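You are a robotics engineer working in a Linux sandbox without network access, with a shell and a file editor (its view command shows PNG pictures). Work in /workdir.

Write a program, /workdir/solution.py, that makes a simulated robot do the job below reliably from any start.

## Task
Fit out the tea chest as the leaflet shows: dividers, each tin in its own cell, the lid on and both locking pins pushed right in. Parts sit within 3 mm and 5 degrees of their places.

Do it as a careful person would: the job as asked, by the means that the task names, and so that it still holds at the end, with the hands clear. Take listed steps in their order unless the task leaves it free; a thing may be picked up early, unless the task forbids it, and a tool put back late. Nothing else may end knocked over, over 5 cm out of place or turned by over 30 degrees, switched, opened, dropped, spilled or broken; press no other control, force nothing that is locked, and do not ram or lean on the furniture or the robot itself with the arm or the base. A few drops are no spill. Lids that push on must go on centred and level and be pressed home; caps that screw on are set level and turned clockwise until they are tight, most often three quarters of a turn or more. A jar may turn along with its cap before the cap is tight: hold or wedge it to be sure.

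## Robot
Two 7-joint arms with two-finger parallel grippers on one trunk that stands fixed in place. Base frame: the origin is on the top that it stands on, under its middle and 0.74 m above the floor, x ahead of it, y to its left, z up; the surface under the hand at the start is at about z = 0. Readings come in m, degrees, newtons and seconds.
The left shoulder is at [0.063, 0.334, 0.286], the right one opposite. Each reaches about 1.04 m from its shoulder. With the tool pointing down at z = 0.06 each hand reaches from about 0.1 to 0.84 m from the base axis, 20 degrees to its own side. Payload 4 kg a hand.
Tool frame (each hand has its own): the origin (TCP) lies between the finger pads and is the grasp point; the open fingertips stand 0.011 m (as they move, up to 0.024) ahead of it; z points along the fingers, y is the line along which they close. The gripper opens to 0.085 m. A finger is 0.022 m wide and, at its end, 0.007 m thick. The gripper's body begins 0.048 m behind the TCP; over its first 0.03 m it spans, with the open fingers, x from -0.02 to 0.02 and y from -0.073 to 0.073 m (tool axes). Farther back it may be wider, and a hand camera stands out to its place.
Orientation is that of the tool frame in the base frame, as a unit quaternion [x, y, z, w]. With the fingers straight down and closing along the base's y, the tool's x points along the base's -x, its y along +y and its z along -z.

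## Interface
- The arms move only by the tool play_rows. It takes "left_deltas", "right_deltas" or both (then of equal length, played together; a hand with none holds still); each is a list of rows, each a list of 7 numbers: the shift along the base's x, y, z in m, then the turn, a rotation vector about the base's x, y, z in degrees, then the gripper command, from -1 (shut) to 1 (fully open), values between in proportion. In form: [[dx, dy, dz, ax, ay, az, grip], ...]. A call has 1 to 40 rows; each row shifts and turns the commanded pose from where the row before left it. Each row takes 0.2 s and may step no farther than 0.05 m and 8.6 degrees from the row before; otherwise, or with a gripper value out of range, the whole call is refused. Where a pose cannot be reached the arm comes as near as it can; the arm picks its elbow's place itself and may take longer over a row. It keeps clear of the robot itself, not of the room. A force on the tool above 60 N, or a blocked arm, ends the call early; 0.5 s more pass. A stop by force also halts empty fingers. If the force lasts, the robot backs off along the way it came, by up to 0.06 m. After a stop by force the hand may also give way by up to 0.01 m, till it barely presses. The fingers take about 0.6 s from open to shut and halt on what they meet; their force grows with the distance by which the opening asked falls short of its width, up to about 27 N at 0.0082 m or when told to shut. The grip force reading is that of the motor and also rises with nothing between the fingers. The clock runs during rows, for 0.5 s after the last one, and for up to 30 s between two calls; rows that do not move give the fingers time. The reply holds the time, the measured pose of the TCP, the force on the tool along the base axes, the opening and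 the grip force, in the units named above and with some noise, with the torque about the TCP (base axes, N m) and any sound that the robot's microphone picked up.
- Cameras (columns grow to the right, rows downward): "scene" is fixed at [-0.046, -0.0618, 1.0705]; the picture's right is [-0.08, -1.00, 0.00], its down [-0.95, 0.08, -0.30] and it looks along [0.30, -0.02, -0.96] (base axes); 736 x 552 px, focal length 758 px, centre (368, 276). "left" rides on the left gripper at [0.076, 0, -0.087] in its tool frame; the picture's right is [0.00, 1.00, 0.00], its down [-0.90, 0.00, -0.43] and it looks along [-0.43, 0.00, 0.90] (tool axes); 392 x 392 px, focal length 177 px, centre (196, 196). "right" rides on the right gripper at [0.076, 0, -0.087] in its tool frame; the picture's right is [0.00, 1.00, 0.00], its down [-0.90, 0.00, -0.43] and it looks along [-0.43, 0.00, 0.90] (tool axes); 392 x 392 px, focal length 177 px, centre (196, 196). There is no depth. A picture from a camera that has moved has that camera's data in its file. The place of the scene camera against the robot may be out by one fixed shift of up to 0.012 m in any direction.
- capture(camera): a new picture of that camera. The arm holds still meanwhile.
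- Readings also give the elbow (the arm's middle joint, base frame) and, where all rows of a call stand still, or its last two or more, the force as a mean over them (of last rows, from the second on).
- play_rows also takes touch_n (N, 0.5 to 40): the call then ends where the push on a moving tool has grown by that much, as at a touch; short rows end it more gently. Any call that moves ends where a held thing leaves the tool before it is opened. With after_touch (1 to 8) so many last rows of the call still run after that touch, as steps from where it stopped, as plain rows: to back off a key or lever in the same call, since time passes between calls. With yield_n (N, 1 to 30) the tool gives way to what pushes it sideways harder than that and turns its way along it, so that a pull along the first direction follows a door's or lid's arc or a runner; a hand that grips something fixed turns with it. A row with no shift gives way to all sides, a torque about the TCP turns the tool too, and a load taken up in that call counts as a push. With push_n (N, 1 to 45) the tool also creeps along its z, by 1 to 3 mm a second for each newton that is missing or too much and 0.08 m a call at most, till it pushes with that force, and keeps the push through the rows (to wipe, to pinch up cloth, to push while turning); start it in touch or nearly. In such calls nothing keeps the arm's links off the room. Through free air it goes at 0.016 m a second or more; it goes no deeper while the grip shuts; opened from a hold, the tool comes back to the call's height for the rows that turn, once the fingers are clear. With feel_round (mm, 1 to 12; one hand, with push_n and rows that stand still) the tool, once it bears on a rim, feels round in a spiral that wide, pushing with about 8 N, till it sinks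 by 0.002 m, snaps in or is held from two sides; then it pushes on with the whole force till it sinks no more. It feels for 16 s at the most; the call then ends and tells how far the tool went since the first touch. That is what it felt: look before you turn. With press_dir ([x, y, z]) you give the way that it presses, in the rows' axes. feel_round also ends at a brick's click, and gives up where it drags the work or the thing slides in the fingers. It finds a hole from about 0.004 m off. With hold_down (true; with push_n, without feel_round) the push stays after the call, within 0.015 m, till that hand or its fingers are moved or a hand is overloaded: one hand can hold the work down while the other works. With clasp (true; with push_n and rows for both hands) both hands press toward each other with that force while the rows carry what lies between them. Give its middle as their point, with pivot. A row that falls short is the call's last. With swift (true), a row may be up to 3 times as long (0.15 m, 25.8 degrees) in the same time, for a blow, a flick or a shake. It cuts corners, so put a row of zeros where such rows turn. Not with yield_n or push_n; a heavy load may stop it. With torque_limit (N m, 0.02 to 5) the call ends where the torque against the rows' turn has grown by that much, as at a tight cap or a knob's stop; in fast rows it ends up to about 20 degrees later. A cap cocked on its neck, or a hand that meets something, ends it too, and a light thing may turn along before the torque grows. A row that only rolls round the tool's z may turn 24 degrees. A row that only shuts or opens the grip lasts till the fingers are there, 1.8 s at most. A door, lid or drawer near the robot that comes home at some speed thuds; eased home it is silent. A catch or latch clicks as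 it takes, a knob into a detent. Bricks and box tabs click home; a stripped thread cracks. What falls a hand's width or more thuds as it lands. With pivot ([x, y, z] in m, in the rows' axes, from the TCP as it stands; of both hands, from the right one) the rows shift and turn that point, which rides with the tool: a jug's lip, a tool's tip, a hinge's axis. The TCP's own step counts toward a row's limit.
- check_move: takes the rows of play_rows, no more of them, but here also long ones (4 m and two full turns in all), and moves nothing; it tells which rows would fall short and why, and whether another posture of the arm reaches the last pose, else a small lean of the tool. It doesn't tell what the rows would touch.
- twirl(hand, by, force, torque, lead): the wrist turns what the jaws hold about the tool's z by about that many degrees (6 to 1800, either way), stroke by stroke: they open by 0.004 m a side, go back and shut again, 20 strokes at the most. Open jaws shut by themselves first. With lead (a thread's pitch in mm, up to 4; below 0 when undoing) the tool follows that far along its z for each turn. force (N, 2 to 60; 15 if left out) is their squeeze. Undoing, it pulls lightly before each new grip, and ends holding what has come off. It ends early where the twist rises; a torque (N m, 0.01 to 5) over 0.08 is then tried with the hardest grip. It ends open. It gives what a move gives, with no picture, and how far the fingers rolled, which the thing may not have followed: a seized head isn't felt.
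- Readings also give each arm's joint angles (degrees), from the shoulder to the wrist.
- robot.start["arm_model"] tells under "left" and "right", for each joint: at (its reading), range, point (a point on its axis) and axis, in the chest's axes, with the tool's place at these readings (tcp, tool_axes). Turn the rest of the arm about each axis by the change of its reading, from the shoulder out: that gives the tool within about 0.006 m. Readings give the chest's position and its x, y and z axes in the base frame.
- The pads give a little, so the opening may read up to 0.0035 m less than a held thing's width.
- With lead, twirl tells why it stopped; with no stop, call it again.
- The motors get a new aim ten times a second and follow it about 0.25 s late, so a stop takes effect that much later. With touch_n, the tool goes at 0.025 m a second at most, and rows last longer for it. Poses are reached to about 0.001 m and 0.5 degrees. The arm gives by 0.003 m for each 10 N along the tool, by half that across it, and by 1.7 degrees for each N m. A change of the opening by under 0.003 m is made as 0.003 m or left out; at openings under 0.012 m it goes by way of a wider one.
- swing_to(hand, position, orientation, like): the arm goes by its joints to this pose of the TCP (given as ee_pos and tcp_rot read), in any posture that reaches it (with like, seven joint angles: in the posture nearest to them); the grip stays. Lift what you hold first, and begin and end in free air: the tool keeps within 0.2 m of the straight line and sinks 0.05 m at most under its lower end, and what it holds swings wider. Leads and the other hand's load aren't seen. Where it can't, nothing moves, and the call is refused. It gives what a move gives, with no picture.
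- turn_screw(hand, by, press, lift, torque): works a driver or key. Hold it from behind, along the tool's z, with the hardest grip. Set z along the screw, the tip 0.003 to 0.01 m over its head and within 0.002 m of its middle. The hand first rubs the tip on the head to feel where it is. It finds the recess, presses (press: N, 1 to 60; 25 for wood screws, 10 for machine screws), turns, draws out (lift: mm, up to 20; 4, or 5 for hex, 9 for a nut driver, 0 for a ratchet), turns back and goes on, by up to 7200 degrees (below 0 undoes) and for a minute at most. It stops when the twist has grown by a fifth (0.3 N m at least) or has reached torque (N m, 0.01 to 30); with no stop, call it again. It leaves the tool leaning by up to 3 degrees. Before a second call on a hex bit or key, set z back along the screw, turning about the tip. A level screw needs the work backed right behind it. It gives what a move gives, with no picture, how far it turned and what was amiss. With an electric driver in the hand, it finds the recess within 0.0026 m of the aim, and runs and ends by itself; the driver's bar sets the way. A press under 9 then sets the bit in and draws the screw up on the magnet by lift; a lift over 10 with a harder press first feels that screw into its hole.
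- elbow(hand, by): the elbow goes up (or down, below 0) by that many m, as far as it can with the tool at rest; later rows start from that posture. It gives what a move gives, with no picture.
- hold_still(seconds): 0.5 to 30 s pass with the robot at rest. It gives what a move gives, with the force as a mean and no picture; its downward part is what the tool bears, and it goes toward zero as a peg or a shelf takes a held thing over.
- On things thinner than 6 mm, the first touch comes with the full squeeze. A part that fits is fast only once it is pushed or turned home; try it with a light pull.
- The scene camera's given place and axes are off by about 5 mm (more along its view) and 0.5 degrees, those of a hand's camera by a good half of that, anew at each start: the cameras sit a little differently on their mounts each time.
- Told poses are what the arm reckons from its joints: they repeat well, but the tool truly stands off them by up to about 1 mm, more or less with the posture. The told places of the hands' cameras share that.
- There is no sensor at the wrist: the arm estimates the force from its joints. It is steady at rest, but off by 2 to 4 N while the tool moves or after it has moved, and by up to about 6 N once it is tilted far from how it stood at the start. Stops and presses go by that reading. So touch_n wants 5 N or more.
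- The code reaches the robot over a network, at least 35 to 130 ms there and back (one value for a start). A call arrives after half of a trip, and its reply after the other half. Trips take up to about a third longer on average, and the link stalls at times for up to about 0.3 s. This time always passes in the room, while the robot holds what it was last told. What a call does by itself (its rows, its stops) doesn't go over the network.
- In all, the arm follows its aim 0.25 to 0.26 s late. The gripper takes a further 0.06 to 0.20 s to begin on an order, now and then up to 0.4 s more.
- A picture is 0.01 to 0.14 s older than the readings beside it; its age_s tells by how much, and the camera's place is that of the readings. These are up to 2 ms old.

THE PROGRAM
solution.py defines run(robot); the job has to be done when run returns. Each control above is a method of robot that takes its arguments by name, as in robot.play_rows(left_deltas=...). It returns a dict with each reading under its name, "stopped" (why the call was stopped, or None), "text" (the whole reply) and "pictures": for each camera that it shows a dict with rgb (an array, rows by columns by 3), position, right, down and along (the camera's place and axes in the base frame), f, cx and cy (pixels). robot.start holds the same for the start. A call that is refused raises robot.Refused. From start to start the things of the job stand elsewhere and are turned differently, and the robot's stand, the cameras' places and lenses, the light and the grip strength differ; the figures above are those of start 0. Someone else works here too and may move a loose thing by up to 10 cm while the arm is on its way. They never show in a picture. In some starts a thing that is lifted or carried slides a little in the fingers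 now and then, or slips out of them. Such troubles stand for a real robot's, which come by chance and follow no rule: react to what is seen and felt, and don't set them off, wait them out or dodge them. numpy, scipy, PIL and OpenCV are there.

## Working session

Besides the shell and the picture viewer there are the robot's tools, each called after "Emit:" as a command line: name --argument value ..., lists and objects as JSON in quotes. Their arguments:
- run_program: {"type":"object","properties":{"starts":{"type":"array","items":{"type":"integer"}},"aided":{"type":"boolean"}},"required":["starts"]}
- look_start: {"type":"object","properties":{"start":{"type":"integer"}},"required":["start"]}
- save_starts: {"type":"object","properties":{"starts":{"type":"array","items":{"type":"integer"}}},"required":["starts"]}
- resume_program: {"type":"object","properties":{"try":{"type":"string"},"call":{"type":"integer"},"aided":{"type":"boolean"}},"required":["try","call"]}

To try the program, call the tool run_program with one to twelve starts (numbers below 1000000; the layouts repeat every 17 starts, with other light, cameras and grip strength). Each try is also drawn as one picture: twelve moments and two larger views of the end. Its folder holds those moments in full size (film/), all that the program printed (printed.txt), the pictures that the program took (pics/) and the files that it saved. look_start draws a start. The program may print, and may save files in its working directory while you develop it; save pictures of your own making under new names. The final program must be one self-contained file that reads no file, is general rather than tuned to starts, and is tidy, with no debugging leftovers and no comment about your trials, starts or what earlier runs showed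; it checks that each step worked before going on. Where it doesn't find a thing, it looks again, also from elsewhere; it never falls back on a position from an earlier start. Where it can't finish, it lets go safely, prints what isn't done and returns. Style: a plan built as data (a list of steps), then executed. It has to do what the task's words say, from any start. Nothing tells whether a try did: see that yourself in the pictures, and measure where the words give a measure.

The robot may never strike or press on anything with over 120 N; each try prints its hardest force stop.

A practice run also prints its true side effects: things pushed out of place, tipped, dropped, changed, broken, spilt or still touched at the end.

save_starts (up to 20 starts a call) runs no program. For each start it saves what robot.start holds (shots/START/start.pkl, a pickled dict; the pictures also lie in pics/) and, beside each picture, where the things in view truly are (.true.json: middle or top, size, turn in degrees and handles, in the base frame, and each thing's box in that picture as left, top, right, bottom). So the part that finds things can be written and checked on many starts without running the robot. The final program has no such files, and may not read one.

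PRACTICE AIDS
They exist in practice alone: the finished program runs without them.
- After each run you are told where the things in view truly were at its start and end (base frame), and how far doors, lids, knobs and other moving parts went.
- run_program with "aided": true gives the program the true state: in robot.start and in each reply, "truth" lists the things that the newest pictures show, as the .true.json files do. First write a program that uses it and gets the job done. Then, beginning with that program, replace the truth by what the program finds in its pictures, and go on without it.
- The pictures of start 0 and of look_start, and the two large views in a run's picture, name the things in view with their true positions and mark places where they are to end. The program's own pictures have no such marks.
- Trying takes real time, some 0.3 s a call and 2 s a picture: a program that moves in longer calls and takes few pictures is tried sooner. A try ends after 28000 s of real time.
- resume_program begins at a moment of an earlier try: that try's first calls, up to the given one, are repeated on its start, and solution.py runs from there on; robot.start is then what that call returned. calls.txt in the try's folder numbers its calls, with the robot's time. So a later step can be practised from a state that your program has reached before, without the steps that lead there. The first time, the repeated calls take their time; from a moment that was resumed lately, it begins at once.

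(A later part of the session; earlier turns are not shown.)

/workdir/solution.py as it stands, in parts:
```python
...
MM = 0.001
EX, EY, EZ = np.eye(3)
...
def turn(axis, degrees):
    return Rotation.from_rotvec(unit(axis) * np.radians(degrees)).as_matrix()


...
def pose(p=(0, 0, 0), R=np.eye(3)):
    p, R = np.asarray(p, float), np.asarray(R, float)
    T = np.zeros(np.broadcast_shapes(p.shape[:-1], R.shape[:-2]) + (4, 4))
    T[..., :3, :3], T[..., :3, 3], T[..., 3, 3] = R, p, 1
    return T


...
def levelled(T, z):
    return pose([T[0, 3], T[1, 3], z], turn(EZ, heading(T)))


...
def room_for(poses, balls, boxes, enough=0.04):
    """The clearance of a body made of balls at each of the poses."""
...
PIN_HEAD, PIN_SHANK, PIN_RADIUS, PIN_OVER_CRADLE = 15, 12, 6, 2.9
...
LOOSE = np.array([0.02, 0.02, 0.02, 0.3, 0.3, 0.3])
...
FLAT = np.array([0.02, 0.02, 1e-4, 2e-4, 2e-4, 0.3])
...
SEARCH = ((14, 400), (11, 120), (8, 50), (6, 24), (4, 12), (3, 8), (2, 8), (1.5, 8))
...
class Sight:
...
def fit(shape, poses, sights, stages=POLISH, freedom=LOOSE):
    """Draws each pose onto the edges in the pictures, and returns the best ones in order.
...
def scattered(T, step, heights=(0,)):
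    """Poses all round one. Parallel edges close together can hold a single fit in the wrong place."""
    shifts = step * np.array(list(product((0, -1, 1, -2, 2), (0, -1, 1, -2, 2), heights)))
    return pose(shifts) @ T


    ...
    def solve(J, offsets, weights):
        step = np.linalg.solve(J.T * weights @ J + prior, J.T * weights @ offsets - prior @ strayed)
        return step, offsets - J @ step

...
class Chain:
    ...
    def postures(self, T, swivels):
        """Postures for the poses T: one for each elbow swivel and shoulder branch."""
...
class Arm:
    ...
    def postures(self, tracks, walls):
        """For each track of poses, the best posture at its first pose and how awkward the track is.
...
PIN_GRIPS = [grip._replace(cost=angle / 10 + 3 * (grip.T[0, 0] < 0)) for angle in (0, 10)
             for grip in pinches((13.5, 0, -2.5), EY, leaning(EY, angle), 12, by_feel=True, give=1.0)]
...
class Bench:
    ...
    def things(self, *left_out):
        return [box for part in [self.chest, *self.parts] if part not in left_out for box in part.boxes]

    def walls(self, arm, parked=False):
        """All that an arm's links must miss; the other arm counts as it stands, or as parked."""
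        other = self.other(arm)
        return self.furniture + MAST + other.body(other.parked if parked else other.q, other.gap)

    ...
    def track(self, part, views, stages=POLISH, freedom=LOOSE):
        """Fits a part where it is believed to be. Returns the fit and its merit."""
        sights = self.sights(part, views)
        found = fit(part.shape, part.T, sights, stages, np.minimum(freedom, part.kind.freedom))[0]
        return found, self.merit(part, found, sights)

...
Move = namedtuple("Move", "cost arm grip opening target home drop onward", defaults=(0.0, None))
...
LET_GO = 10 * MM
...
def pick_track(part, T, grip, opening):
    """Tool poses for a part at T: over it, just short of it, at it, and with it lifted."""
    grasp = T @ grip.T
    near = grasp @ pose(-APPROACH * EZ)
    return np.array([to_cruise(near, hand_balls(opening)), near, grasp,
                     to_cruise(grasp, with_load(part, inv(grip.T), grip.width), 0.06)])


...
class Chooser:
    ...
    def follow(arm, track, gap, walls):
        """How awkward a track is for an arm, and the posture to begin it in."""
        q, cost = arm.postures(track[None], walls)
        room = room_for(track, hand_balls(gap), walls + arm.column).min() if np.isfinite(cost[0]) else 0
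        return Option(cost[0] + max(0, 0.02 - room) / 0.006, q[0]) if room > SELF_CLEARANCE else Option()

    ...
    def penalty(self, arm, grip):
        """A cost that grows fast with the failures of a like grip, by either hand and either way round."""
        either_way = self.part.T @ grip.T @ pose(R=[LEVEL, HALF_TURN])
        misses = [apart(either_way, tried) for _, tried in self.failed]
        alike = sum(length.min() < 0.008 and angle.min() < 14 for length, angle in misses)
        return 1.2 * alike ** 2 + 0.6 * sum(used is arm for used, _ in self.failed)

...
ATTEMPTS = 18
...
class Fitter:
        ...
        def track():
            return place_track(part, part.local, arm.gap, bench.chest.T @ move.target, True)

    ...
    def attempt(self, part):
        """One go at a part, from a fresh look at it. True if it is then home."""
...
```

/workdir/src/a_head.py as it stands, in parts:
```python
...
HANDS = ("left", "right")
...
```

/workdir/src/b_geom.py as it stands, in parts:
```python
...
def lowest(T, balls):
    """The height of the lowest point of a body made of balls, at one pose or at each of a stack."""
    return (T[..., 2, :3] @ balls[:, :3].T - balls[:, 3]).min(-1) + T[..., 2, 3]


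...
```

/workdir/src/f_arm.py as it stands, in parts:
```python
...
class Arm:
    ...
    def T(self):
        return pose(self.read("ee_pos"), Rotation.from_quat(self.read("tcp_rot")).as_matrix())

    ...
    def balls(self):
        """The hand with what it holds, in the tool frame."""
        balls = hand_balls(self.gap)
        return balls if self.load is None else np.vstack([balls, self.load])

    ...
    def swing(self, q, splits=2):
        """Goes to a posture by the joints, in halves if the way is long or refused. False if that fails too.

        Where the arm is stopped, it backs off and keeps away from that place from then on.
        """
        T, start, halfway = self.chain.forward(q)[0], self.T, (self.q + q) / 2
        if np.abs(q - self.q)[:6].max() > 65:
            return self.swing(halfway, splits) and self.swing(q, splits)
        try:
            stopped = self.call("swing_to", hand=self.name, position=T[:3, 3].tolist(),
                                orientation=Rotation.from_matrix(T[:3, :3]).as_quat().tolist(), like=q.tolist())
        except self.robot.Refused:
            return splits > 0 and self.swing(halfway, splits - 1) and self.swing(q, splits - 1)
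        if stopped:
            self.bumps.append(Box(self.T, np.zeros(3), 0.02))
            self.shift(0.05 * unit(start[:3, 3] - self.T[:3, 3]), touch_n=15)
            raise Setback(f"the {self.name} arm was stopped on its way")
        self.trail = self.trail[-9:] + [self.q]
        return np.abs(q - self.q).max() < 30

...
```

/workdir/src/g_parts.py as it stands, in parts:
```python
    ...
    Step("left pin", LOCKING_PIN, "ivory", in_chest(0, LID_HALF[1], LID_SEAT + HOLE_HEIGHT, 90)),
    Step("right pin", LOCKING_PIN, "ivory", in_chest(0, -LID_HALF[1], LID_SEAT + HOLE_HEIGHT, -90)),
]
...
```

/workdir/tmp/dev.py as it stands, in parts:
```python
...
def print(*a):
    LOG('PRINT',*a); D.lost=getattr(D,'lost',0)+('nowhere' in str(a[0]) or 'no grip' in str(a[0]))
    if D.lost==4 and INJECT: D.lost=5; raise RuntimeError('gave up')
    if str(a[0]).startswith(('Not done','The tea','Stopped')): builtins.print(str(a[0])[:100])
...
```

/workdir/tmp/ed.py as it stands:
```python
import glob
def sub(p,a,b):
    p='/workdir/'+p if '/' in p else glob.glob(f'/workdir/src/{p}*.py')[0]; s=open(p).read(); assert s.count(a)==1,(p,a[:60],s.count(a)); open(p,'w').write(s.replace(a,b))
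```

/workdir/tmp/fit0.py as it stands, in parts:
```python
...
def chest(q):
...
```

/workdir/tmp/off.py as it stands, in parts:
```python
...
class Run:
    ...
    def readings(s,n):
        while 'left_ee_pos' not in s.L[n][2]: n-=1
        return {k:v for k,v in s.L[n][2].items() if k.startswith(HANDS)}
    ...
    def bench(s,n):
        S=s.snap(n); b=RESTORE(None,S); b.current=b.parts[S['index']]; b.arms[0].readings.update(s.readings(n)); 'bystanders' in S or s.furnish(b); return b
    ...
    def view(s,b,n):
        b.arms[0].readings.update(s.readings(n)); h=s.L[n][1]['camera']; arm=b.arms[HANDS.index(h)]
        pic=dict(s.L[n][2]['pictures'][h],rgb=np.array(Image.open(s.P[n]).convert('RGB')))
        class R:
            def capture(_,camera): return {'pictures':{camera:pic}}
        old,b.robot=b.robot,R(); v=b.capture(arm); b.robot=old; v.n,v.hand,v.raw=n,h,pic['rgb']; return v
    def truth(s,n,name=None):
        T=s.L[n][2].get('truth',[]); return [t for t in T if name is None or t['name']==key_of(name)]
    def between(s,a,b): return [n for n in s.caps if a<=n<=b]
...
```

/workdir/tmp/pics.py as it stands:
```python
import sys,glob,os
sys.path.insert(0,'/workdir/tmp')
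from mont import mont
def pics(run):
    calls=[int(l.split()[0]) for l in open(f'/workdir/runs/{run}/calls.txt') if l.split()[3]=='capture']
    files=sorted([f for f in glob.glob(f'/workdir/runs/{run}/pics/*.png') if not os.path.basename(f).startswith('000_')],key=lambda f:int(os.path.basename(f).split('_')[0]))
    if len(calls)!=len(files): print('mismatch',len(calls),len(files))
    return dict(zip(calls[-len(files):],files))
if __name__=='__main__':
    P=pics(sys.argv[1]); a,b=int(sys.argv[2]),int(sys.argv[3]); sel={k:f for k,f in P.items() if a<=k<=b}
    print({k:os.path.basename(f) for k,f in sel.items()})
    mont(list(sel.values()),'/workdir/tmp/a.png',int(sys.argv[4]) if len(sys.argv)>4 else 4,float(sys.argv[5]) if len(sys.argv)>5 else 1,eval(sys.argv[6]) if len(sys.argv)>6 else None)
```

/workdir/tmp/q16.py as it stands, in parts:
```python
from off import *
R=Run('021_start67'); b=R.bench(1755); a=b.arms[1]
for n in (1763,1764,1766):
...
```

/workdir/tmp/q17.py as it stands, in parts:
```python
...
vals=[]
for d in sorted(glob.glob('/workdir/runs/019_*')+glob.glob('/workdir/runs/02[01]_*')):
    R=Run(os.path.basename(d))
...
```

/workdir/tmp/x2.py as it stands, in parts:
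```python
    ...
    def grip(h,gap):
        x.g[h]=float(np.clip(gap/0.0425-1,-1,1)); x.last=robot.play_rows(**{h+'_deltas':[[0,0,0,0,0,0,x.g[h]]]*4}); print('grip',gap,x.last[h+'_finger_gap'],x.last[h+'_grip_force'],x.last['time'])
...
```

```bash
cd /workdir/tmp && python - <<'EOF'
from off import *
R=Run('021_start67'); b=R.bench(1755)
print(b.chest.T[:3,3], b.area)
seen=[]
for n in R.between(700,1890):
    for t in R.truth(n,'right pin'):
        if t['centre'][2]<.03: seen.append((n,t['centre'],t.get('yaw')))
print(len(seen),seen[:2],seen[-2:])
import glob
lows=[]
for d in sorted(glob.glob('/workdir/runs/019_*')):
    R=Run(os.path.basename(d)); b=R.bench(R.snaps[0])
    for n in R.caps:
        if R.L[n-1][0]=='swing_to':
            a=b.arms[HANDS.index(R.L[n][1]['camera'])]; b.arms[0].readings.update(R.readings(n))
            if a.gap>.08: lows.append(lowest(a.T,a.balls())*1000)
lows=np.array(lows); print(len(lows),[(k,(lows<k).sum()) for k in (60,70,80,90,100,102,106,120)])
EOF
cat t13.py
```

```text
[ 0.33 -0.18  0.  ] [[-0.03 -0.75]
 [ 0.67  0.4 ]]
454 [(703, [0.427, -0.376, 0.019], 91.0), (703, [0.428, -0.434, 0.019], -89.0)] [(1886, [0.738, -0.392, 0.006], 78.0), (1889, [0.738, -0.392, 0.006], 78.0)]
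761 [(60, np.int64(0)), (70, np.int64(0)), (80, np.int64(0)), (90, np.int64(7)), (100, np.int64(10)), (102, np.int64(22)), (106, np.int64(101)), (120, np.int64(409))]
# t13.py RUN a b NAME : redo recognise on each window of 3 captures in a..b, starting from the belief before
from off import *
run,a,b_,name=sys.argv[1],int(sys.argv[2]),int(sys.argv[3]),sys.argv[4]
R=Run(run); caps=R.between(a,b_); K=int(os.environ.get('K',3))
for i in range(K,len(caps)+1,int(os.environ.get('S',1))):
    b=R.bench(caps[i-1]); p=next(q for q in b.parts if q.name==name); b.lifted|={p.colour}
    V=[R.view(b,k) for k in caps[i-K:i]]; T=[t for k in caps for t in R.truth(k,name)][-1]; c=np.array(T['centre'])
    p.believe(None); t0=time.time()
    X=b.recognise(p,V,np.clip(c[:2]+[[-.15],[.15]],*b.area) if K<6 else b.area,4 if K<6 else 24,.15 if K<6 else .06)
    if X is None: print(caps[i-K:i],'None'); continue
    p.believe(X); mid=apply(X,np.array([0,0,.035*(name=='lid')]))
    print(caps[i-K:i][::K-1],np.round((mid-c)*1000,1),'t%.0f/%s'%(np.degrees(np.arccos(np.clip(X[2,2],-1,1))),T['tilt']),'merit %.2f'%b.track(p,V)[1],'%.0fs'%(time.time()-t0),flush=True)
```

```bash
cd /workdir && awk 'length>120{print FILENAME":"FNR": "$0}' src/*.py; cat tmp/mk.sh
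```

```text
src/d2_vision.py:172:         length = lengths[k] * np.linalg.norm(across, axis=1) * view.f / local[:, 2] * len(shape.edges.points) / len(points)
src/d2_vision.py:230:         step = np.linalg.solve(normal, (total @ (weighted * found.offset[:, None]) - strayed @ prior)[..., None])[..., 0]
src/g_parts.py:84:                  for x, pitch, yaw in product((0.0075, 0.0015), (0, -90, 90), range(0, 360, 20)) if pitch <= 0 or not yaw])
src/g_parts.py:98:                    grips=PIN_GRIPS, openings=(7 * MM,), blind_strokes=3, way_out=EX, stroke=0.018, mouth=(13.5 * MM, 7.5 * MM, 1.5 * MM),
src/h_bench.py:207:             racked = fit(shape, scattered(levelled(found.T, kind.racked_height), shape.girth / 2), sights, SEARCH[2:], FLAT)[0]
src/i_choose.py:175:                 if all(room_for(poses, hand_balls(gap), things).min() > MM for gap in (grip.width + LET_GO, grip.width)):
src/i_choose.py:285:             free = (room_for(pose(way), surface, obstacles) > least) & (room_for(pose(way), surface, bench.fixtures) > off_rack)
src/i_choose.py:303:                     moves += [Move(grip.cost + self.follow(arm, track, 0, self.walls[arm]).cost + self.penalty(arm, grip),
src/i_choose.py:336:         taking = self.follow(second.arm, pick_track(self.part, T, second.grip, second.opening)[:3], second.opening, walls)
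src/j_fit.py:225:             options.append((arm.postures(track[None], bench.walls(arm, parked=True))[1][0] + 9 * (not clear), arm, track))
#!/bin/bash
# mk.sh final | mk.sh dev [snapshot count]
cd /workdir
if [ "$1" = final ]; then cat src/*.py > solution.py
else cat src/*.py tmp/dev.py > solution.py; if [ -n "$2" ]; then echo "RESUME='/workdir/$2'; COUNT=${3:-99}" >> solution.py; else echo "RESUME=None" >> solution.py; fi; fi
python3 -c "exec(compile(open('solution.py').read(),'solution.py','exec'))" && wc -l solution.py
```

```bash
cd /workdir/tmp && python - <<'EOF'
from ed import sub
sub('d2','''        length = lengths[k] * np.linalg.norm(across, axis=1) * view.f / local[:, 2] * len(shape.edges.points) / len(points)
''','''        thinning = len(shape.edges.points) / len(points)
        length = thinning * lengths[k] * np.linalg.norm(across, axis=1) * view.f / local[:, 2]
''')
sub('d2','''        step = np.linalg.solve(normal, (total @ (weighted * found.offset[:, None]) - strayed @ prior)[..., None])[..., 0]
''','''        pull = total @ (weighted * found.offset[:, None]) - strayed @ prior
        step = np.linalg.solve(normal, pull[..., None])[..., 0]
''')
sub('g_','''SPUN = np.array([pose(x * EX, turn(EY, pitch) @ turn(EZ, yaw)) @ pose(-x * EX)
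                 for x, pitch, yaw in product((0.0075, 0.0015), (0, -90, 90), range(0, 360, 20)) if pitch <= 0 or not yaw])
''','''SPUN = np.array([pose(x * EX, turn(EY, pitch) @ turn(EZ, yaw)) @ pose(-x * EX) for x in (0.0075, 0.0015)
                 for pitch, yaw in [*product((0, -90), range(0, 360, 20)), (90, 0)]])
''')
sub('g_','''                   grips=PIN_GRIPS, openings=(7 * MM,), blind_strokes=3, way_out=EX, stroke=0.018, mouth=(13.5 * MM, 7.5 * MM, 1.5 * MM),
                   sways=(0.8 * MM, 1.2 * MM, 1.6 * MM), inside=3.5 * MM, firm=10, push_point=(PIN_HEAD + 11, 0, -7))
''','''                   grips=PIN_GRIPS, openings=(7 * MM,), blind_strokes=3, way_out=EX, stroke=0.018,
                   mouth=(13.5 * MM, 7.5 * MM, 1.5 * MM), sways=(0.8 * MM, 1.2 * MM, 1.6 * MM), inside=3.5 * MM,
                   firm=10, push_point=(PIN_HEAD + 11, 0, -7))
''')
sub('h_','''            racked = fit(shape, scattered(levelled(found.T, kind.racked_height), shape.girth / 2), sights, SEARCH[2:], FLAT)[0]
''','''            poses = scattered(levelled(found.T, kind.racked_height), shape.girth / 2)
            racked = fit(shape, poses, sights, SEARCH[2:], FLAT)[0]
''')
sub('i_','''            things = self.bench.things(part)
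            for drop in np.arange''','''            things, gaps = self.bench.things(part), (grip.width + LET_GO, grip.width)
            for drop in np.arange''')
sub('i_','''.min() > MM for gap in (grip.width + LET_GO, grip.width)):''','''.min() > MM for gap in gaps):''')
sub('i_','''            free = (room_for(pose(way), surface, obstacles) > least) & (room_for(pose(way), surface, bench.fixtures) > off_rack)
''','''            free = room_for(pose(way), surface, obstacles) > least
            free &= room_for(pose(way), surface, bench.fixtures) > off_rack
''')
sub('i_','''                    moves += [Move(grip.cost + self.follow(arm, track, 0, self.walls[arm]).cost + self.penalty(arm, grip),
                                   arm, grip, 0.0, pose(shift) @ part.T, False) for arm in bench.arms]
''','''                    for arm in bench.arms:
                        total = grip.cost + self.follow(arm, track, 0, self.walls[arm]).cost + self.penalty(arm, grip)
                        moves.append(Move(total, arm, grip, 0.0, pose(shift) @ part.T, False))
''')
sub('i_','''        taking = self.follow(second.arm, pick_track(self.part, T, second.grip, second.opening)[:3], second.opening, walls)
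        return first.cost + giving.cost + taking.cost + second.cost
''','''        track = pick_track(self.part, T, second.grip, second.opening)[:3]
        return first.cost + giving.cost + self.follow(second.arm, track, second.opening, walls).cost + second.cost
''')
sub('j_','''            options.append((arm.postures(track[None], bench.walls(arm, parked=True))[1][0] + 9 * (not clear), arm, track))
''','''            awkward = arm.postures(track[None], bench.walls(arm, parked=True))[1][0]
            options.append((awkward + 9 * (not clear), arm, track))
''')
sub('j_','''ATTEMPTS = 18
''','''ATTEMPTS, SEARCHES = 18, 14
''')
sub('j_','''        self.failed, self.presses = [], 0
        for _ in range(ATTEMPTS):
            try:
                if self.attempt(part):
                    return True
            except self.troubles as trouble:
                print(f"{part.name}: {trouble}")
''','''        self.failed, self.presses, surveys = [], 0, self.bench.surveys
        for _ in range(ATTEMPTS):
            try:
                if self.attempt(part):
                    return True
            except self.troubles as trouble:
                print(f"{part.name}: {trouble}")
            if self.bench.surveys > surveys + SEARCHES:
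                break
''')
EOF
cd .. && awk 'length>120{print FILENAME":"FNR": "$0}' src/*.py; tmp/mk.sh dev && echo "INJECT={'divider':.3,'lid':.6,'pin':.8,'tin':.25}; ONLY=None" >> solution.py && rm -rf bak/src_run023 && cp -r src bak/src_run023
python -m pyflakes solution.py 2>/dev/null | head; cd tmp && python mc.py 2>&1 | tail -3
```

```text
2646 solution.py
    R=Run(sys.argv[1]); n=int(sys.argv[2]); rng=np.random.default_rng(int(sys.argv[3])); b=R.bench(n); p=b.current
          ~~~~~~~~^^^
IndexError: list index out of range
```

Emit:
run_program --starts '[121,122,123,124,125,126,127,128]' --aided true

```text
start 121: the program ran to its end; ended at 2001 s after 968 calls; force stops 0; side effects: none; picture: runs/023_start121/film.png
truly, at the start (base frame, m): long divider middle [0.267, -0.139, 0.029], turned -98.0 degrees; short divider middle [0.356, -0.151, 0.029], turned -98.0 degrees; long divider middle [0.312, -0.145, 0.029], turned -98.0 degrees; short divider middle [0.401, -0.157, 0.029], turned -98.0 degrees; red tea tin middle [0.494, -0.37, 0.019], turned 84.0 degrees; blue tea tin middle [0.318, 0.286, 0.041], turned -12.0 degrees; yellow tea tin middle [0.356, -0.347, 0.038], turned 131.0 degrees; green tea tin middle [0.158, 0.295, 0.032], turned 44.0 degrees; black tea tin middle [0.194, -0.266, 0.036], turned -147.0 degrees; orange tea tin middle [0.259, 0.401, 0.041], turned -2.0 degrees; purple tea tin middle [0.468, 0.281, 0.041], turned -88.0 degrees; white tea tin middle [0.255, 0.498, 0.041], turned 84.0 degrees; pink tea tin middle [0.403, 0.28, 0.041], turned -88.0 degrees; chest lid middle [0.424, 0.46, 0.044], turned -70.0 degrees; locking pin middle [0.46, -0.133, 0.019], turned 82.0 degrees; locking pin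 middle [0.452, -0.191, 0.019], turned -98.0 degrees
truly, at the end (base frame, m): chest lid middle [0.333, 0.076, 0.075], turned -90.0 degrees; locking pin middle [0.333, 0.171, 0.048], turned 90.0 degrees
The tea chest is fitted out.
calls 968 t 2001 cpu 203 rss 426 real 1771

start 122: the program ran to its end; ended at 2130 s after 1017 calls; force stops 0; side effects: none; picture: runs/023_start122/film.png
truly, at the start (base frame, m): long divider middle [0.27, -0.424, 0.029], turned -91.0 degrees; short divider middle [0.36, -0.427, 0.029], turned -91.0 degrees; long divider middle [0.315, -0.426, 0.029], turned -91.0 degrees; short divider middle [0.405, -0.428, 0.029], turned -91.0 degrees; red tea tin middle [0.436, -0.571, 0.041], turned -91.0 degrees; blue tea tin middle [0.324, 0.005, 0.041], turned -90.0 degrees; yellow tea tin middle [0.338, -0.592, 0.041], turned -73.0 degrees; green tea tin middle [0.231, 0.042, 0.041], turned -90.0 degrees; black tea tin middle [0.059, -0.512, 0.032], turned -38.0 degrees; orange tea tin middle [0.09, 0.02, 0.032], turned 120.0 degrees; purple tea tin middle [0.476, 0.005, 0.041], turned -94.0 degrees; white tea tin middle [0.166, 0.174, 0.019], turned -76.0 degrees; pink tea tin middle [0.389, 0.005, 0.041], turned -90.0 degrees; chest lid middle [0.394, 0.15, 0.044], turned -90.0 degrees; locking pin middle [0.46, -0.397, 0.019], turned 89.0 degrees; locking pin middle [0.459, -0.455, 0.019], turned -91.0 degrees
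truly, at the end (base frame, m): chest lid middle [0.334, -0.173, 0.075], turned -90.0 degrees; locking pin middle [0.334, -0.077, 0.048], turned 90.0 degrees
The tea chest is fitted out.
calls 1016 t 2130 cpu 180 rss 429 real 1865

start 123: the program ran to its end; ended at 1589 s after 779 calls; force stops 0; side effects: none; picture: runs/023_start123/film.png
truly, at the start (base frame, m): long divider middle [0.186, -0.259, 0.029], turned -87.0 degrees; short divider middle [0.276, -0.255, 0.029], turned -87.0 degrees; long divider middle [0.231, -0.257, 0.029], turned -87.0 degrees; short divider middle [0.321, -0.252, 0.029], turned -87.0 degrees; red tea tin middle [0.389, -0.397, 0.041], turned -60.0 degrees; blue tea tin middle [0.259, 0.158, 0.041], turned 28.0 degrees; yellow tea tin middle [0.283, -0.397, 0.041], turned -87.0 degrees; green tea tin middle [0.083, 0.163, 0.032], turned -160.0 degrees; orange tea tin middle [0.154, 0.277, 0.036], turned -159.0 degrees; purple tea tin middle [0.417, 0.13, 0.041], turned -146.0 degrees; white tea tin middle [0.046, 0.232, 0.032], turned -71.0 degrees; pink tea tin middle [0.339, 0.155, 0.041], turned -90.0 degrees; chest lid middle [0.344, 0.3, 0.044], turned -90.0 degrees; locking pin middle [0.374, -0.218, 0.019], turned 93.0 degrees; locking pin middle [0.377, -0.276, 0.019], turned -87.0 degrees; leaflet middle [0.576, -0.059, 0.133], turned -89.0 degrees
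truly, at the end (base frame, m): chest lid middle [0.284, -0.024, 0.075], turned -90.0 degrees; locking pin middle [0.283, 0.071, 0.048], turned 90.0 degrees
The tea chest is fitted out.
calls 778 t 1588 cpu 128 rss 427 real 1407

start 124: the program ran to its end; ended at 1851 s after 875 calls; force stops 0; side effects: none; picture: runs/023_start124/film.png
truly, at the start (base frame, m): long divider middle [0.251, -0.105, 0.029], turned -88.0 degrees; short divider middle [0.341, -0.102, 0.029], turned -88.0 degrees; long divider middle [0.296, -0.104, 0.029], turned -88.0 degrees; short divider middle [0.386, -0.1, 0.029], turned -88.0 degrees; red tea tin middle [0.441, -0.187, 0.041], turned 32.0 degrees; blue tea tin middle [0.332, 0.326, 0.041], turned -91.0 degrees; yellow tea tin middle [0.332, -0.227, 0.041], turned 143.0 degrees; green tea tin middle [0.267, 0.346, 0.041], turned -91.0 degrees; black tea tin middle [0.239, -0.247, 0.041], turned -53.0 degrees; orange tea tin middle [0.159, 0.334, 0.032], turned 20.0 degrees; purple tea tin middle [0.464, 0.282, 0.038], turned 117.0 degrees; pink tea tin middle [0.397, 0.325, 0.041], turned -91.0 degrees; chest lid middle [0.403, 0.47, 0.044], turned -91.0 degrees; locking pin middle [0.44, -0.066, 0.019], turned 92.0 degrees; locking pin middle [0.442, -0.124, 0.019], turned -88.0 degrees; leaflet middle [0.613, 0.112, 0.133], turned -93.0 degrees
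truly, at the end (base frame, m): chest lid middle [0.334, 0.126, 0.075], turned -90.0 degrees; locking pin middle [0.334, 0.03, 0.048], turned -90.0 degrees
The tea chest is fitted out.
calls 875 t 1851 cpu 174 rss 426 real 1636

start 125: the program ran to its end; ended at 1845 s after 942 calls; force stops 0; side effects: none; picture: runs/023_start125/film.png
truly, at the start (base frame, m): long divider middle [0.236, -0.125, 0.029], turned -86.0 degrees; short divider middle [0.325, -0.12, 0.029], turned -86.0 degrees; long divider middle [0.281, -0.122, 0.029], turned -86.0 degrees; short divider middle [0.37, -0.117, 0.029], turned -86.0 degrees; red tea tin middle [0.464, -0.31, 0.037], turned -74.0 degrees; blue tea tin middle [0.294, 0.308, 0.041], turned -171.0 degrees; yellow tea tin middle [0.334, -0.262, 0.041], turned -86.0 degrees; green tea tin middle [0.167, 0.291, 0.019], turned 109.0 degrees; black tea tin middle [0.232, -0.263, 0.041], turned 114.0 degrees; orange tea tin middle [0.21, 0.407, 0.038], turned 25.0 degrees; purple tea tin middle [0.461, 0.286, 0.041], turned 31.0 degrees; white tea tin middle [0.241, 0.594, 0.032], turned 59.0 degrees; pink tea tin middle [0.389, 0.305, 0.041], turned -90.0 degrees; chest lid middle [0.397, 0.537, 0.044], turned -96.0 degrees; locking pin middle [0.423, -0.082, 0.019], turned 94.0 degrees; locking pin middle [0.427, -0.139, 0.019], turned -86.0 degrees
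truly, at the end (base frame, m): chest lid middle [0.335, 0.126, 0.075], turned 90.0 degrees; locking pin middle [0.334, 0.03, 0.048], turned -90.0 degrees; locking pin middle [0.335, 0.221, 0.048], turned 89.0 degrees
The tea chest is fitted out.
calls 939 t 1845 cpu 147 rss 426 real 1622

start 126: the program ran to its end; ended at 2200 s after 1067 calls; force stops 0; side effects: none; picture: runs/023_start126/film.png
truly, at the start (base frame, m): long divider middle [0.248, -0.104, 0.029], turned -94.0 degrees; short divider middle [0.338, -0.11, 0.029], turned -94.0 degrees; long divider middle [0.293, -0.107, 0.029], turned -94.0 degrees; short divider middle [0.383, -0.113, 0.029], turned -94.0 degrees; red tea tin middle [0.469, -0.309, 0.037], turned -29.0 degrees; blue tea tin middle [0.289, 0.296, 0.041], turned -94.0 degrees; yellow tea tin middle [0.304, -0.268, 0.041], turned -15.0 degrees; green tea tin middle [0.23, 0.329, 0.041], turned -102.0 degrees; black tea tin middle [0.248, -0.247, 0.041], turned -94.0 degrees; orange tea tin middle [0.172, 0.426, 0.032], turned 38.0 degrees; purple tea tin middle [0.468, 0.292, 0.041], turned -155.0 degrees; pink tea tin middle [0.361, 0.296, 0.041], turned -66.0 degrees; chest lid middle [0.419, 0.47, 0.044], turned 125.0 degrees; locking pin middle [0.44, -0.086, 0.019], turned 86.0 degrees; locking pin middle [0.436, -0.143, 0.019], turned -94.0 degrees; cutting board middle [0.34, -0.155, 0.011], turned -94.0 degrees
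truly, at the end (base frame, m): chest lid middle [0.333, 0.126, 0.075], turned 89.0 degrees; locking pin middle [0.332, 0.031, 0.048], turned -91.0 degrees
The tea chest is fitted out.
calls 1066 t 2200 cpu 187 rss 425 real 1908

start 127: the program ran to its end; ended at 2278 s after 978 calls; force stops 0; side effects: none; picture: runs/023_start127/film.png
truly, at the start (base frame, m): long divider middle [0.163, -0.311, 0.029], turned -92.0 degrees; short divider middle [0.253, -0.313, 0.029], turned -92.0 degrees; long divider middle [0.208, -0.312, 0.029], turned -92.0 degrees; short divider middle [0.298, -0.315, 0.029], turned -92.0 degrees; red tea tin middle [0.364, -0.399, 0.041], turned 33.0 degrees; blue tea tin middle [0.224, 0.105, 0.041], turned -90.0 degrees; yellow tea tin middle [0.221, -0.491, 0.041], turned -88.0 degrees; green tea tin middle [0.146, 0.126, 0.041], turned -169.0 degrees; black tea tin middle [0.156, -0.438, 0.041], turned -146.0 degrees; orange tea tin middle [0.067, 0.221, 0.019], turned -80.0 degrees; purple tea tin middle [0.405, 0.112, 0.034], turned -70.0 degrees; white tea tin middle [0.001, 0.211, 0.032], turned -22.0 degrees; pink tea tin middle [0.294, 0.047, 0.035], turned 179.0 degrees; chest lid middle [0.294, 0.25, 0.044], turned -90.0 degrees; locking pin middle [0.354, -0.285, 0.019], turned 88.0 degrees; locking pin middle [0.352, -0.342, 0.019], turned -92.0 degrees
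truly, at the end (base frame, m): long divider middle [0.212, -0.075, 0.03], turned 90.0 degrees; short divider middle [0.234, -0.048, 0.03], turned -180.0 degrees; long divider middle [0.256, -0.075, 0.03], turned -90.0 degrees; short divider middle [0.234, -0.102, 0.03], turned 180.0 degrees; red tea tin middle [0.278, -0.02, 0.042], turned 88.0 degrees; blue tea tin middle [0.279, -0.075, 0.042], turned 90.0 degrees; yellow tea tin middle [0.278, -0.13, 0.042], turned -90.0 degrees; green tea tin middle [0.233, -0.02, 0.042], turned 89.0 degrees; black tea tin middle [0.073, 0.105, 0.032], turned 49.0 degrees; orange tea tin middle [0.234, -0.13, 0.042], turned -90.0 degrees; purple tea tin middle [0.405, 0.112, 0.034], turned -70.0 degrees; white tea tin middle [-0.002, 0.214, 0.032], turned -16.0 degrees; pink tea tin middle [0.294, 0.047, 0.035], turned 179.0 degrees; chest lid middle [0.294, 0.25, 0.044], turned -90.0 degrees; locking pin middle [0.354, -0.285, 0.019], turned 88.0 degrees; locking pin middle [0.352, -0.342, 0.019], turned -92.0 degrees
Not done: black tin, purple tin, pink tin, white tin, lid, left pin, right pin
calls 978 t 2278 cpu 245 rss 450 real 1886

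start 128: the program ran to its end; ended at 1929 s after 930 calls; force stops 0; side effects: none; picture: runs/023_start128/film.png
truly, at the start (base frame, m): long divider middle [0.172, -0.233, 0.029], turned -86.0 degrees; short divider middle [0.262, -0.226, 0.029], turned -86.0 degrees; long divider middle [0.217, -0.229, 0.029], turned -86.0 degrees; short divider middle [0.307, -0.222, 0.029], turned -86.0 degrees; red tea tin middle [0.382, -0.38, 0.041], turned 46.0 degrees; blue tea tin middle [0.236, 0.173, 0.037], turned -138.0 degrees; yellow tea tin middle [0.276, -0.324, 0.041], turned -172.0 degrees; green tea tin middle [0.171, 0.239, 0.041], turned -90.0 degrees; black tea tin middle [-0.025, -0.238, 0.032], turned 66.0 degrees; orange tea tin middle [0.095, 0.23, 0.032], turned -8.0 degrees; purple tea tin middle [0.384, 0.21, 0.041], turned 100.0 degrees; pink tea tin middle [0.301, 0.218, 0.041], turned -90.0 degrees; chest lid middle [0.307, 0.362, 0.044], turned -90.0 degrees; locking pin middle [0.359, -0.186, 0.019], turned 94.0 degrees; locking pin middle [0.363, -0.244, 0.019], turned -86.0 degrees; leaflet middle [0.521, 0.048, 0.133], turned -91.0 degrees
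truly, at the end (base frame, m): chest lid middle [0.233, 0.026, 0.075], turned -90.0 degrees; locking pin middle [0.233, 0.121, 0.048], turned 91.0 degrees; locking pin middle [0.233, -0.07, 0.048], turned -91.0 degrees
The tea chest is fitted out.
calls 930 t 1929 cpu 172 rss 424 real 1708
```

```bash
cd /workdir/tmp; n=$(grep -n "===== black" ../runs/023_start127/dev.txt | cut -d: -f1); tail -n +$n ../runs/023_start127/dev.txt | grep -v "  survey .*\(divider\|lid\| pin\|purple\|pink\|white\)\|  flat" | cut -c1-190 | head -90
```

```text
[594 1304s c109] ===== black tin
[598 1315s c110] locate [ 155.6 -438.1   40.4] y33.6 t0.0 2 views merit 0.43 | truth d=[-0.4 -0.1 -0.6] y-146.0 t0
[598 1315s c112] choose right cost 3.2 tilts 30/30 w47 open65 drop0 home=False [ 72.8 105.3  31.5] y135.0 t0.0 
[605 1330s c112] grasped gap 47.2 held-nominal [ 0.  -0.2 -0.3] | truth d=[ 0.1  0.4 -0.4] y-146.0 t0
[613 1348s c112]    stop: stopped in row 14 (right hand): the force on the tool changed by as much as was asked [ 79.8 112.1  44.1] F [0.4, 1.5, 2.1] touch 8
[616 1352s c112] put_down [ 72.4 104.7  31.5] y134.9 t0.3 | truth d=[-0.6 -1.3 -0.5] y-45.0 t0
[623 1370s c114] locate [ 72.4 105.6  31.5] y135.2 t0.0 2 views merit 0.26 | truth d=[-0.6 -0.4 -0.5] y-45.0 t0
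[623 1370s c115] choose right cost 3.7 tilts 0/0 w37 open55 drop12 home=True [233.6 -74.8  41.5] y89.8 t0.0 
[634 1392s c116] grasped gap 36.8 held-nominal [-0.1  0.   0. ] | truth d=[ 0.5  0.5 -0.5] y-45.0 t0
[637 1396s c116] INJECTED DROP [165.4  36.9 140.2] y115.0 t0.1
[639 1400s c116] RECOVER Slipped('it slipped out of the fingers')
[641 1403s c116] PRINT black tin: it slipped out of the fingers
[652 1443s c119] locate [191.2 172.2  40.5] y93.8 t180.0 3 views merit 0.40 | truth d=[ 0.2  0.2 -0.5] y94.0 t180
[652 1443s c129] choose right cost 5.9 tilts 0/0 w46 open64 drop0 home=False [ 72.8 105.3  31.5] y48.8 t180.0 
[663 1477s c130]   felt: tips 29.8 nominal 31.7
[665 1480s c130] grasped gap 46.8 held-nominal [-0.  -0.4 -1.5] | truth d=[ 0.1 -0.5 -0.6] y94.0 t180
[670 1493s c130]    stop: stopped in row 14 (right hand): the force on the tool changed by as much as was asked [ 73.4 105.1  42.4] F [-0.7, -0.7, 1.5] touch 8
[673 1497s c130] put_down [ 73.1 105.4  31.3] y48.8 t179.8 | truth d=[ 0.1  0.4 -0.7] y49.0 t180
[696 1565s c138] PRINT black tin: no two views of it agree
[716 1615s c145] PRINT black tin: no two views of it agree
[736 1665s c152] PRINT black tin: no two views of it agree
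[756 1716s c160] PRINT black tin: no two views of it agree
[776 1766s c168] PRINT black tin: no two views of it agree
[796 1817s c175] PRINT black tin: no two views of it agree
[816 1867s c183] PRINT black tin: no two views of it agree
[836 1918s c191] PRINT black tin: no two views of it agree
[856 1968s c198] PRINT black tin: no two views of it agree
[876 2019s c205] PRINT black tin: no two views of it agree
[896 2069s c213] PRINT black tin: no two views of it agree
[916 2119s c220] PRINT black tin: no two views of it agree
[936 2170s c228] PRINT black tin: no two views of it agree
[956 2221s c236] PRINT black tin: no two views of it agree
[976 2272s c244] PRINT black tin: no two views of it agree
[976 2272s c244] fit_in black tin False
[978 2278s c245] PRINT Not done: black tin, purple tin, pink tin, white tin, lid, left pin, right pin
```

```bash
cd /workdir/tmp && python ev.py 023_start12{1,2,3,4,5,6,8} 2>&1 | cut -c1-260; for s in 121 122 123 124 125 126 127 128; do echo $s inj $(grep -c INJECTED ../runs/023_start$s/dev.txt) $(grep PRINT ../runs/023_start$s/dev.txt | sed 's/.*PRINT //; s/[0-9.]* mm/N/' | sort | uniq -c | awk '{$1=$1};1' | tr '\n' ';' | cut -c1-700); done
```

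```text
023_start121 yellow tin [-2.0, 1.0, 0.5] y0 t0! | left pin [-0.0, 0.0, -0.6] y0 t7 | right pin [-1.0, -1.0, -0.6] y-1 t31
023_start122 yellow tin [-1.0, 2.0, 0.5] y0 t0! | black tin [-1.0, -2.0, 0.5] y1 t0! | left pin [-0.0, 1.0, -0.6] y0 t31 | right pin [-0.0, -0.0, -0.6] y0 t31
023_start123 orange tin [-2.0, -1.0, 0.5] y0 t0! | purple tin [-1.0, -2.0, 0.5] y0 t0! | left pin [-1.0, 0.0, -0.6] y0 t7 | right pin [-1.0, -1.0, -0.6] y0 t149
023_start124 red tin [-2.0, -2.0, 0.5] y0 t0! | left pin [-1.0, 0.0, -0.6] y0 t7 | right pin [-0.0, -1.0, -0.6] y0 t7
023_start125 green tin [-2.0, -1.0, 0.5] y0 t0! | left pin [-0.0, 0.0, -0.6] y-1 t90 | right pin [-1.0, -1.0, -0.6] y0 t173
023_start126 black tin [1.0, -2.0, 0.5] y1 t0! | left pin [-0.7, 1.0, -0.6] y0 t7 | right pin [0.7, -0.0, -0.6] y0 t90
023_start128 green tin [3.0, 0.0, 0.5] y-1 t0! | white tin [2.0, -2.0, 0.5] y0 t0! | left pin [-0.0, 0.0, -0.6] y1 t173 | right pin [-0.0, -1.0, -0.6] y-1 t7
121 inj 7 1 The tea chest is fitted out.;1 lid: it slipped out of the fingers;1 pink tin: it slipped out of the fingers;1 right pin: it slipped out of the fingers;1 right short divider: it slipped out of the fingers;1 white tin: it slipped out of the fingers;2 yellow tin: it slipped out of the fingers;
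122 inj 12 1 The tea chest is fitted out.;1 back long divider: it slipped out of the fingers;1 black tin: it slipped out of the fingers;1 blue tin: it slipped out of the fingers;2 left pin: it slipped out of the fingers;1 lid: it slipped out of the fingers;1 purple tin: it slipped out of the fingers;2 right pin: it slipped out of the fingers;1 right short divider: it slipped out of the fingers;2 white tin: it slipped out of the fingers;
123 inj 3 1 The tea chest is fitted out.;1 black tin: it slipped out of the fingers;1 right pin: it slipped out of the fingers;1 white tin: it slipped out of the fingers;
124 inj 6 1 The tea chest is fitted out.;1 black tin: it slipped out of the fingers;1 front long divider: it slipped out of the fingers;1 green tin: it slipped out of the fingers;1 left pin: it slipped out of the fingers;1 right pin: it slipped out of the fingers;1 white tin: it is no longer where it was;1 white tin: it slipped out of the fingers;
125 inj 5 1 The tea chest is fitted out.;1 blue tin: it slipped out of the fingers;1 green tin: it slipped out of the fingers;1 left pin: it slipped out of the fingers;2 orange tin: it slipped out of the fingers;1 pink tin: it slipped out of the fingers;1 purple tin: it slipped out of the fingers;1 right pin: it slipped out of the fingers;1 yellow tin: it slipped out of the fingers;
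126 inj 8 1 The tea chest is fitted out.;1 blue tin: it slipped out of the fingers;1 left pin: it slipped out of the fingers;1 purple tin: it slipped out of the fingers;1 red tin: it slipped out of the fingers;1 right pin: it slipped out of the fingers;1 right short divider: it is no longer where it was;2 right short divider: it slipped out of the fingers;1 yellow tin: it slipped out of the fingers;
127 inj 2 1 Not done: black tin, purple tin, pink tin, white tin, lid, left pin, right pin;1 black tin: it slipped out of the fingers;15 black tin: no two views of it agree;1 blue tin: it is no longer where it was;1 green tin: it slipped out of the fingers;1 orange tin: it is no longer where it was;1 orange tin: it slipped out of the fingers;2 red tin: it slipped out of the fingers;2 right short divider: it slipped out of the fingers;
128 inj 4 1 The tea chest is fitted out.;1 black tin: it slipped out of the fingers;2 black tin: the right hand fell short of its aim;1 black tin: the right hand met something;1 left pin: it slipped out of the fingers;1 purple tin: it slipped out of the fingers;1 right pin: it slipped out of the fingers;1 white tin: it slipped out of the fingers;
```

```bash
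cd /workdir/tmp && cat v7.py; cat ev.py; python v7.py 023_start127 674 716 "black tin"; python t13.py 023_start127 674 716 "black tin"
```

```text
# v7.py RUN a b NAME : crops round the true place of a part
from off import *
run,a,b_,name=sys.argv[1],int(sys.argv[2]),int(sys.argv[3]),sys.argv[4]
R=Run(run); caps=R.between(a,b_)[::int(os.environ.get('S',1))]; b=R.bench(caps[-1]); T=[t for k in caps for t in R.truth(k,name)]
c=np.array(eval(os.environ['C']))/1000 if 'C' in os.environ else np.array(T[-1]['centre']); print(T[-1:] ); ims=[]; H=int(os.environ.get('H',48))
for k in caps:
    v=R.view(b,k); uv,z=v.project(c)
    if z>0 and (uv>10).all() and (uv<380).all():
        im=crop(v,[],c,H,3).copy(); cv2.putText(im,str(k),(3,14),0,.5,(255,255,0)); ims.append(im)
ims=ims[:12]; ims+=[ims[0]*0]*(-len(ims)%4)
Image.fromarray(np.vstack([np.hstack(ims[i:i+4]) for i in range(0,len(ims),4)])).save('/workdir/tmp/a.png')
# ev.py RUN... : last true pose of every part, relative to the lid's last pose (aided runs)
from off import *
for run in sys.argv[1:]:
    R=Run(run); last={}
    lid=None
    for n,e in enumerate(R.L):
        for t in e[2].get('truth',[]):
            if t['name']=='chest lid': lid=t
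    C=np.array(lid['centre'])*(1,1,0); yaw=(lid['yaw']+180)%180-90; Ci=inv(pose(C,turn(EZ,yaw)))
    out=[]; worst=0
    for st in PLAN:
        want=apply(st.place,np.array([0,0,.035]) if st.name=='lid' else np.array([.0015,0,0]) if st.name.endswith(' pin') else np.zeros(3)); got=None
        for n,e in enumerate(R.L):
            if e[0]!='capture': continue
            for t in e[2].get('truth',[]):
                if t['name']==key_of(st.name) and np.linalg.norm(apply(Ci,np.array(t['centre']))-want)<.015: got=t
        if got is None: out.append(st.name+' MISSING'); continue
        d=(apply(Ci,np.array(got['centre']))-want)*1000; dy=(got['yaw']-yaw+45)%90-45
        bad=np.linalg.norm(d)>2.2 or abs(dy)>3 or (got.get('tilt',0)>3 and 'pin' not in st.name.split())
        if bad or st.name.endswith(' pin'): out.append(f"{st.name} {np.round(d,1).tolist()} y{dy:.0f} t{got.get('tilt')}"+('!' if bad else ''))
    print(run,' | '.join(out))
[{'name': 'black tea tin', 'centre': [0.073, 0.105, 0.032], 'size': [0.047, 0.037, 0.063], 'yaw': 49.0, 'tilt': 180, 'foot_top_z': [0.0, 0.063]}]
[678, 680, 682] None
[680, 682, 684] None
[682, 684, 686] None
[684, 686, 688] None
[686, 688, 690] None
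[688, 690, 692] None
[690, 692, 694] None
[692, 694, 696] None
[694, 696, 698] None
[696, 698, 700] None
[698, 700, 702] None
[700, 702, 704] None
[702, 704, 706] None
[704, 706, 708] None
[706, 708, 710] None
[708, 710, 712] None
[710, 712, 714] None
[712, 714, 716] None
```

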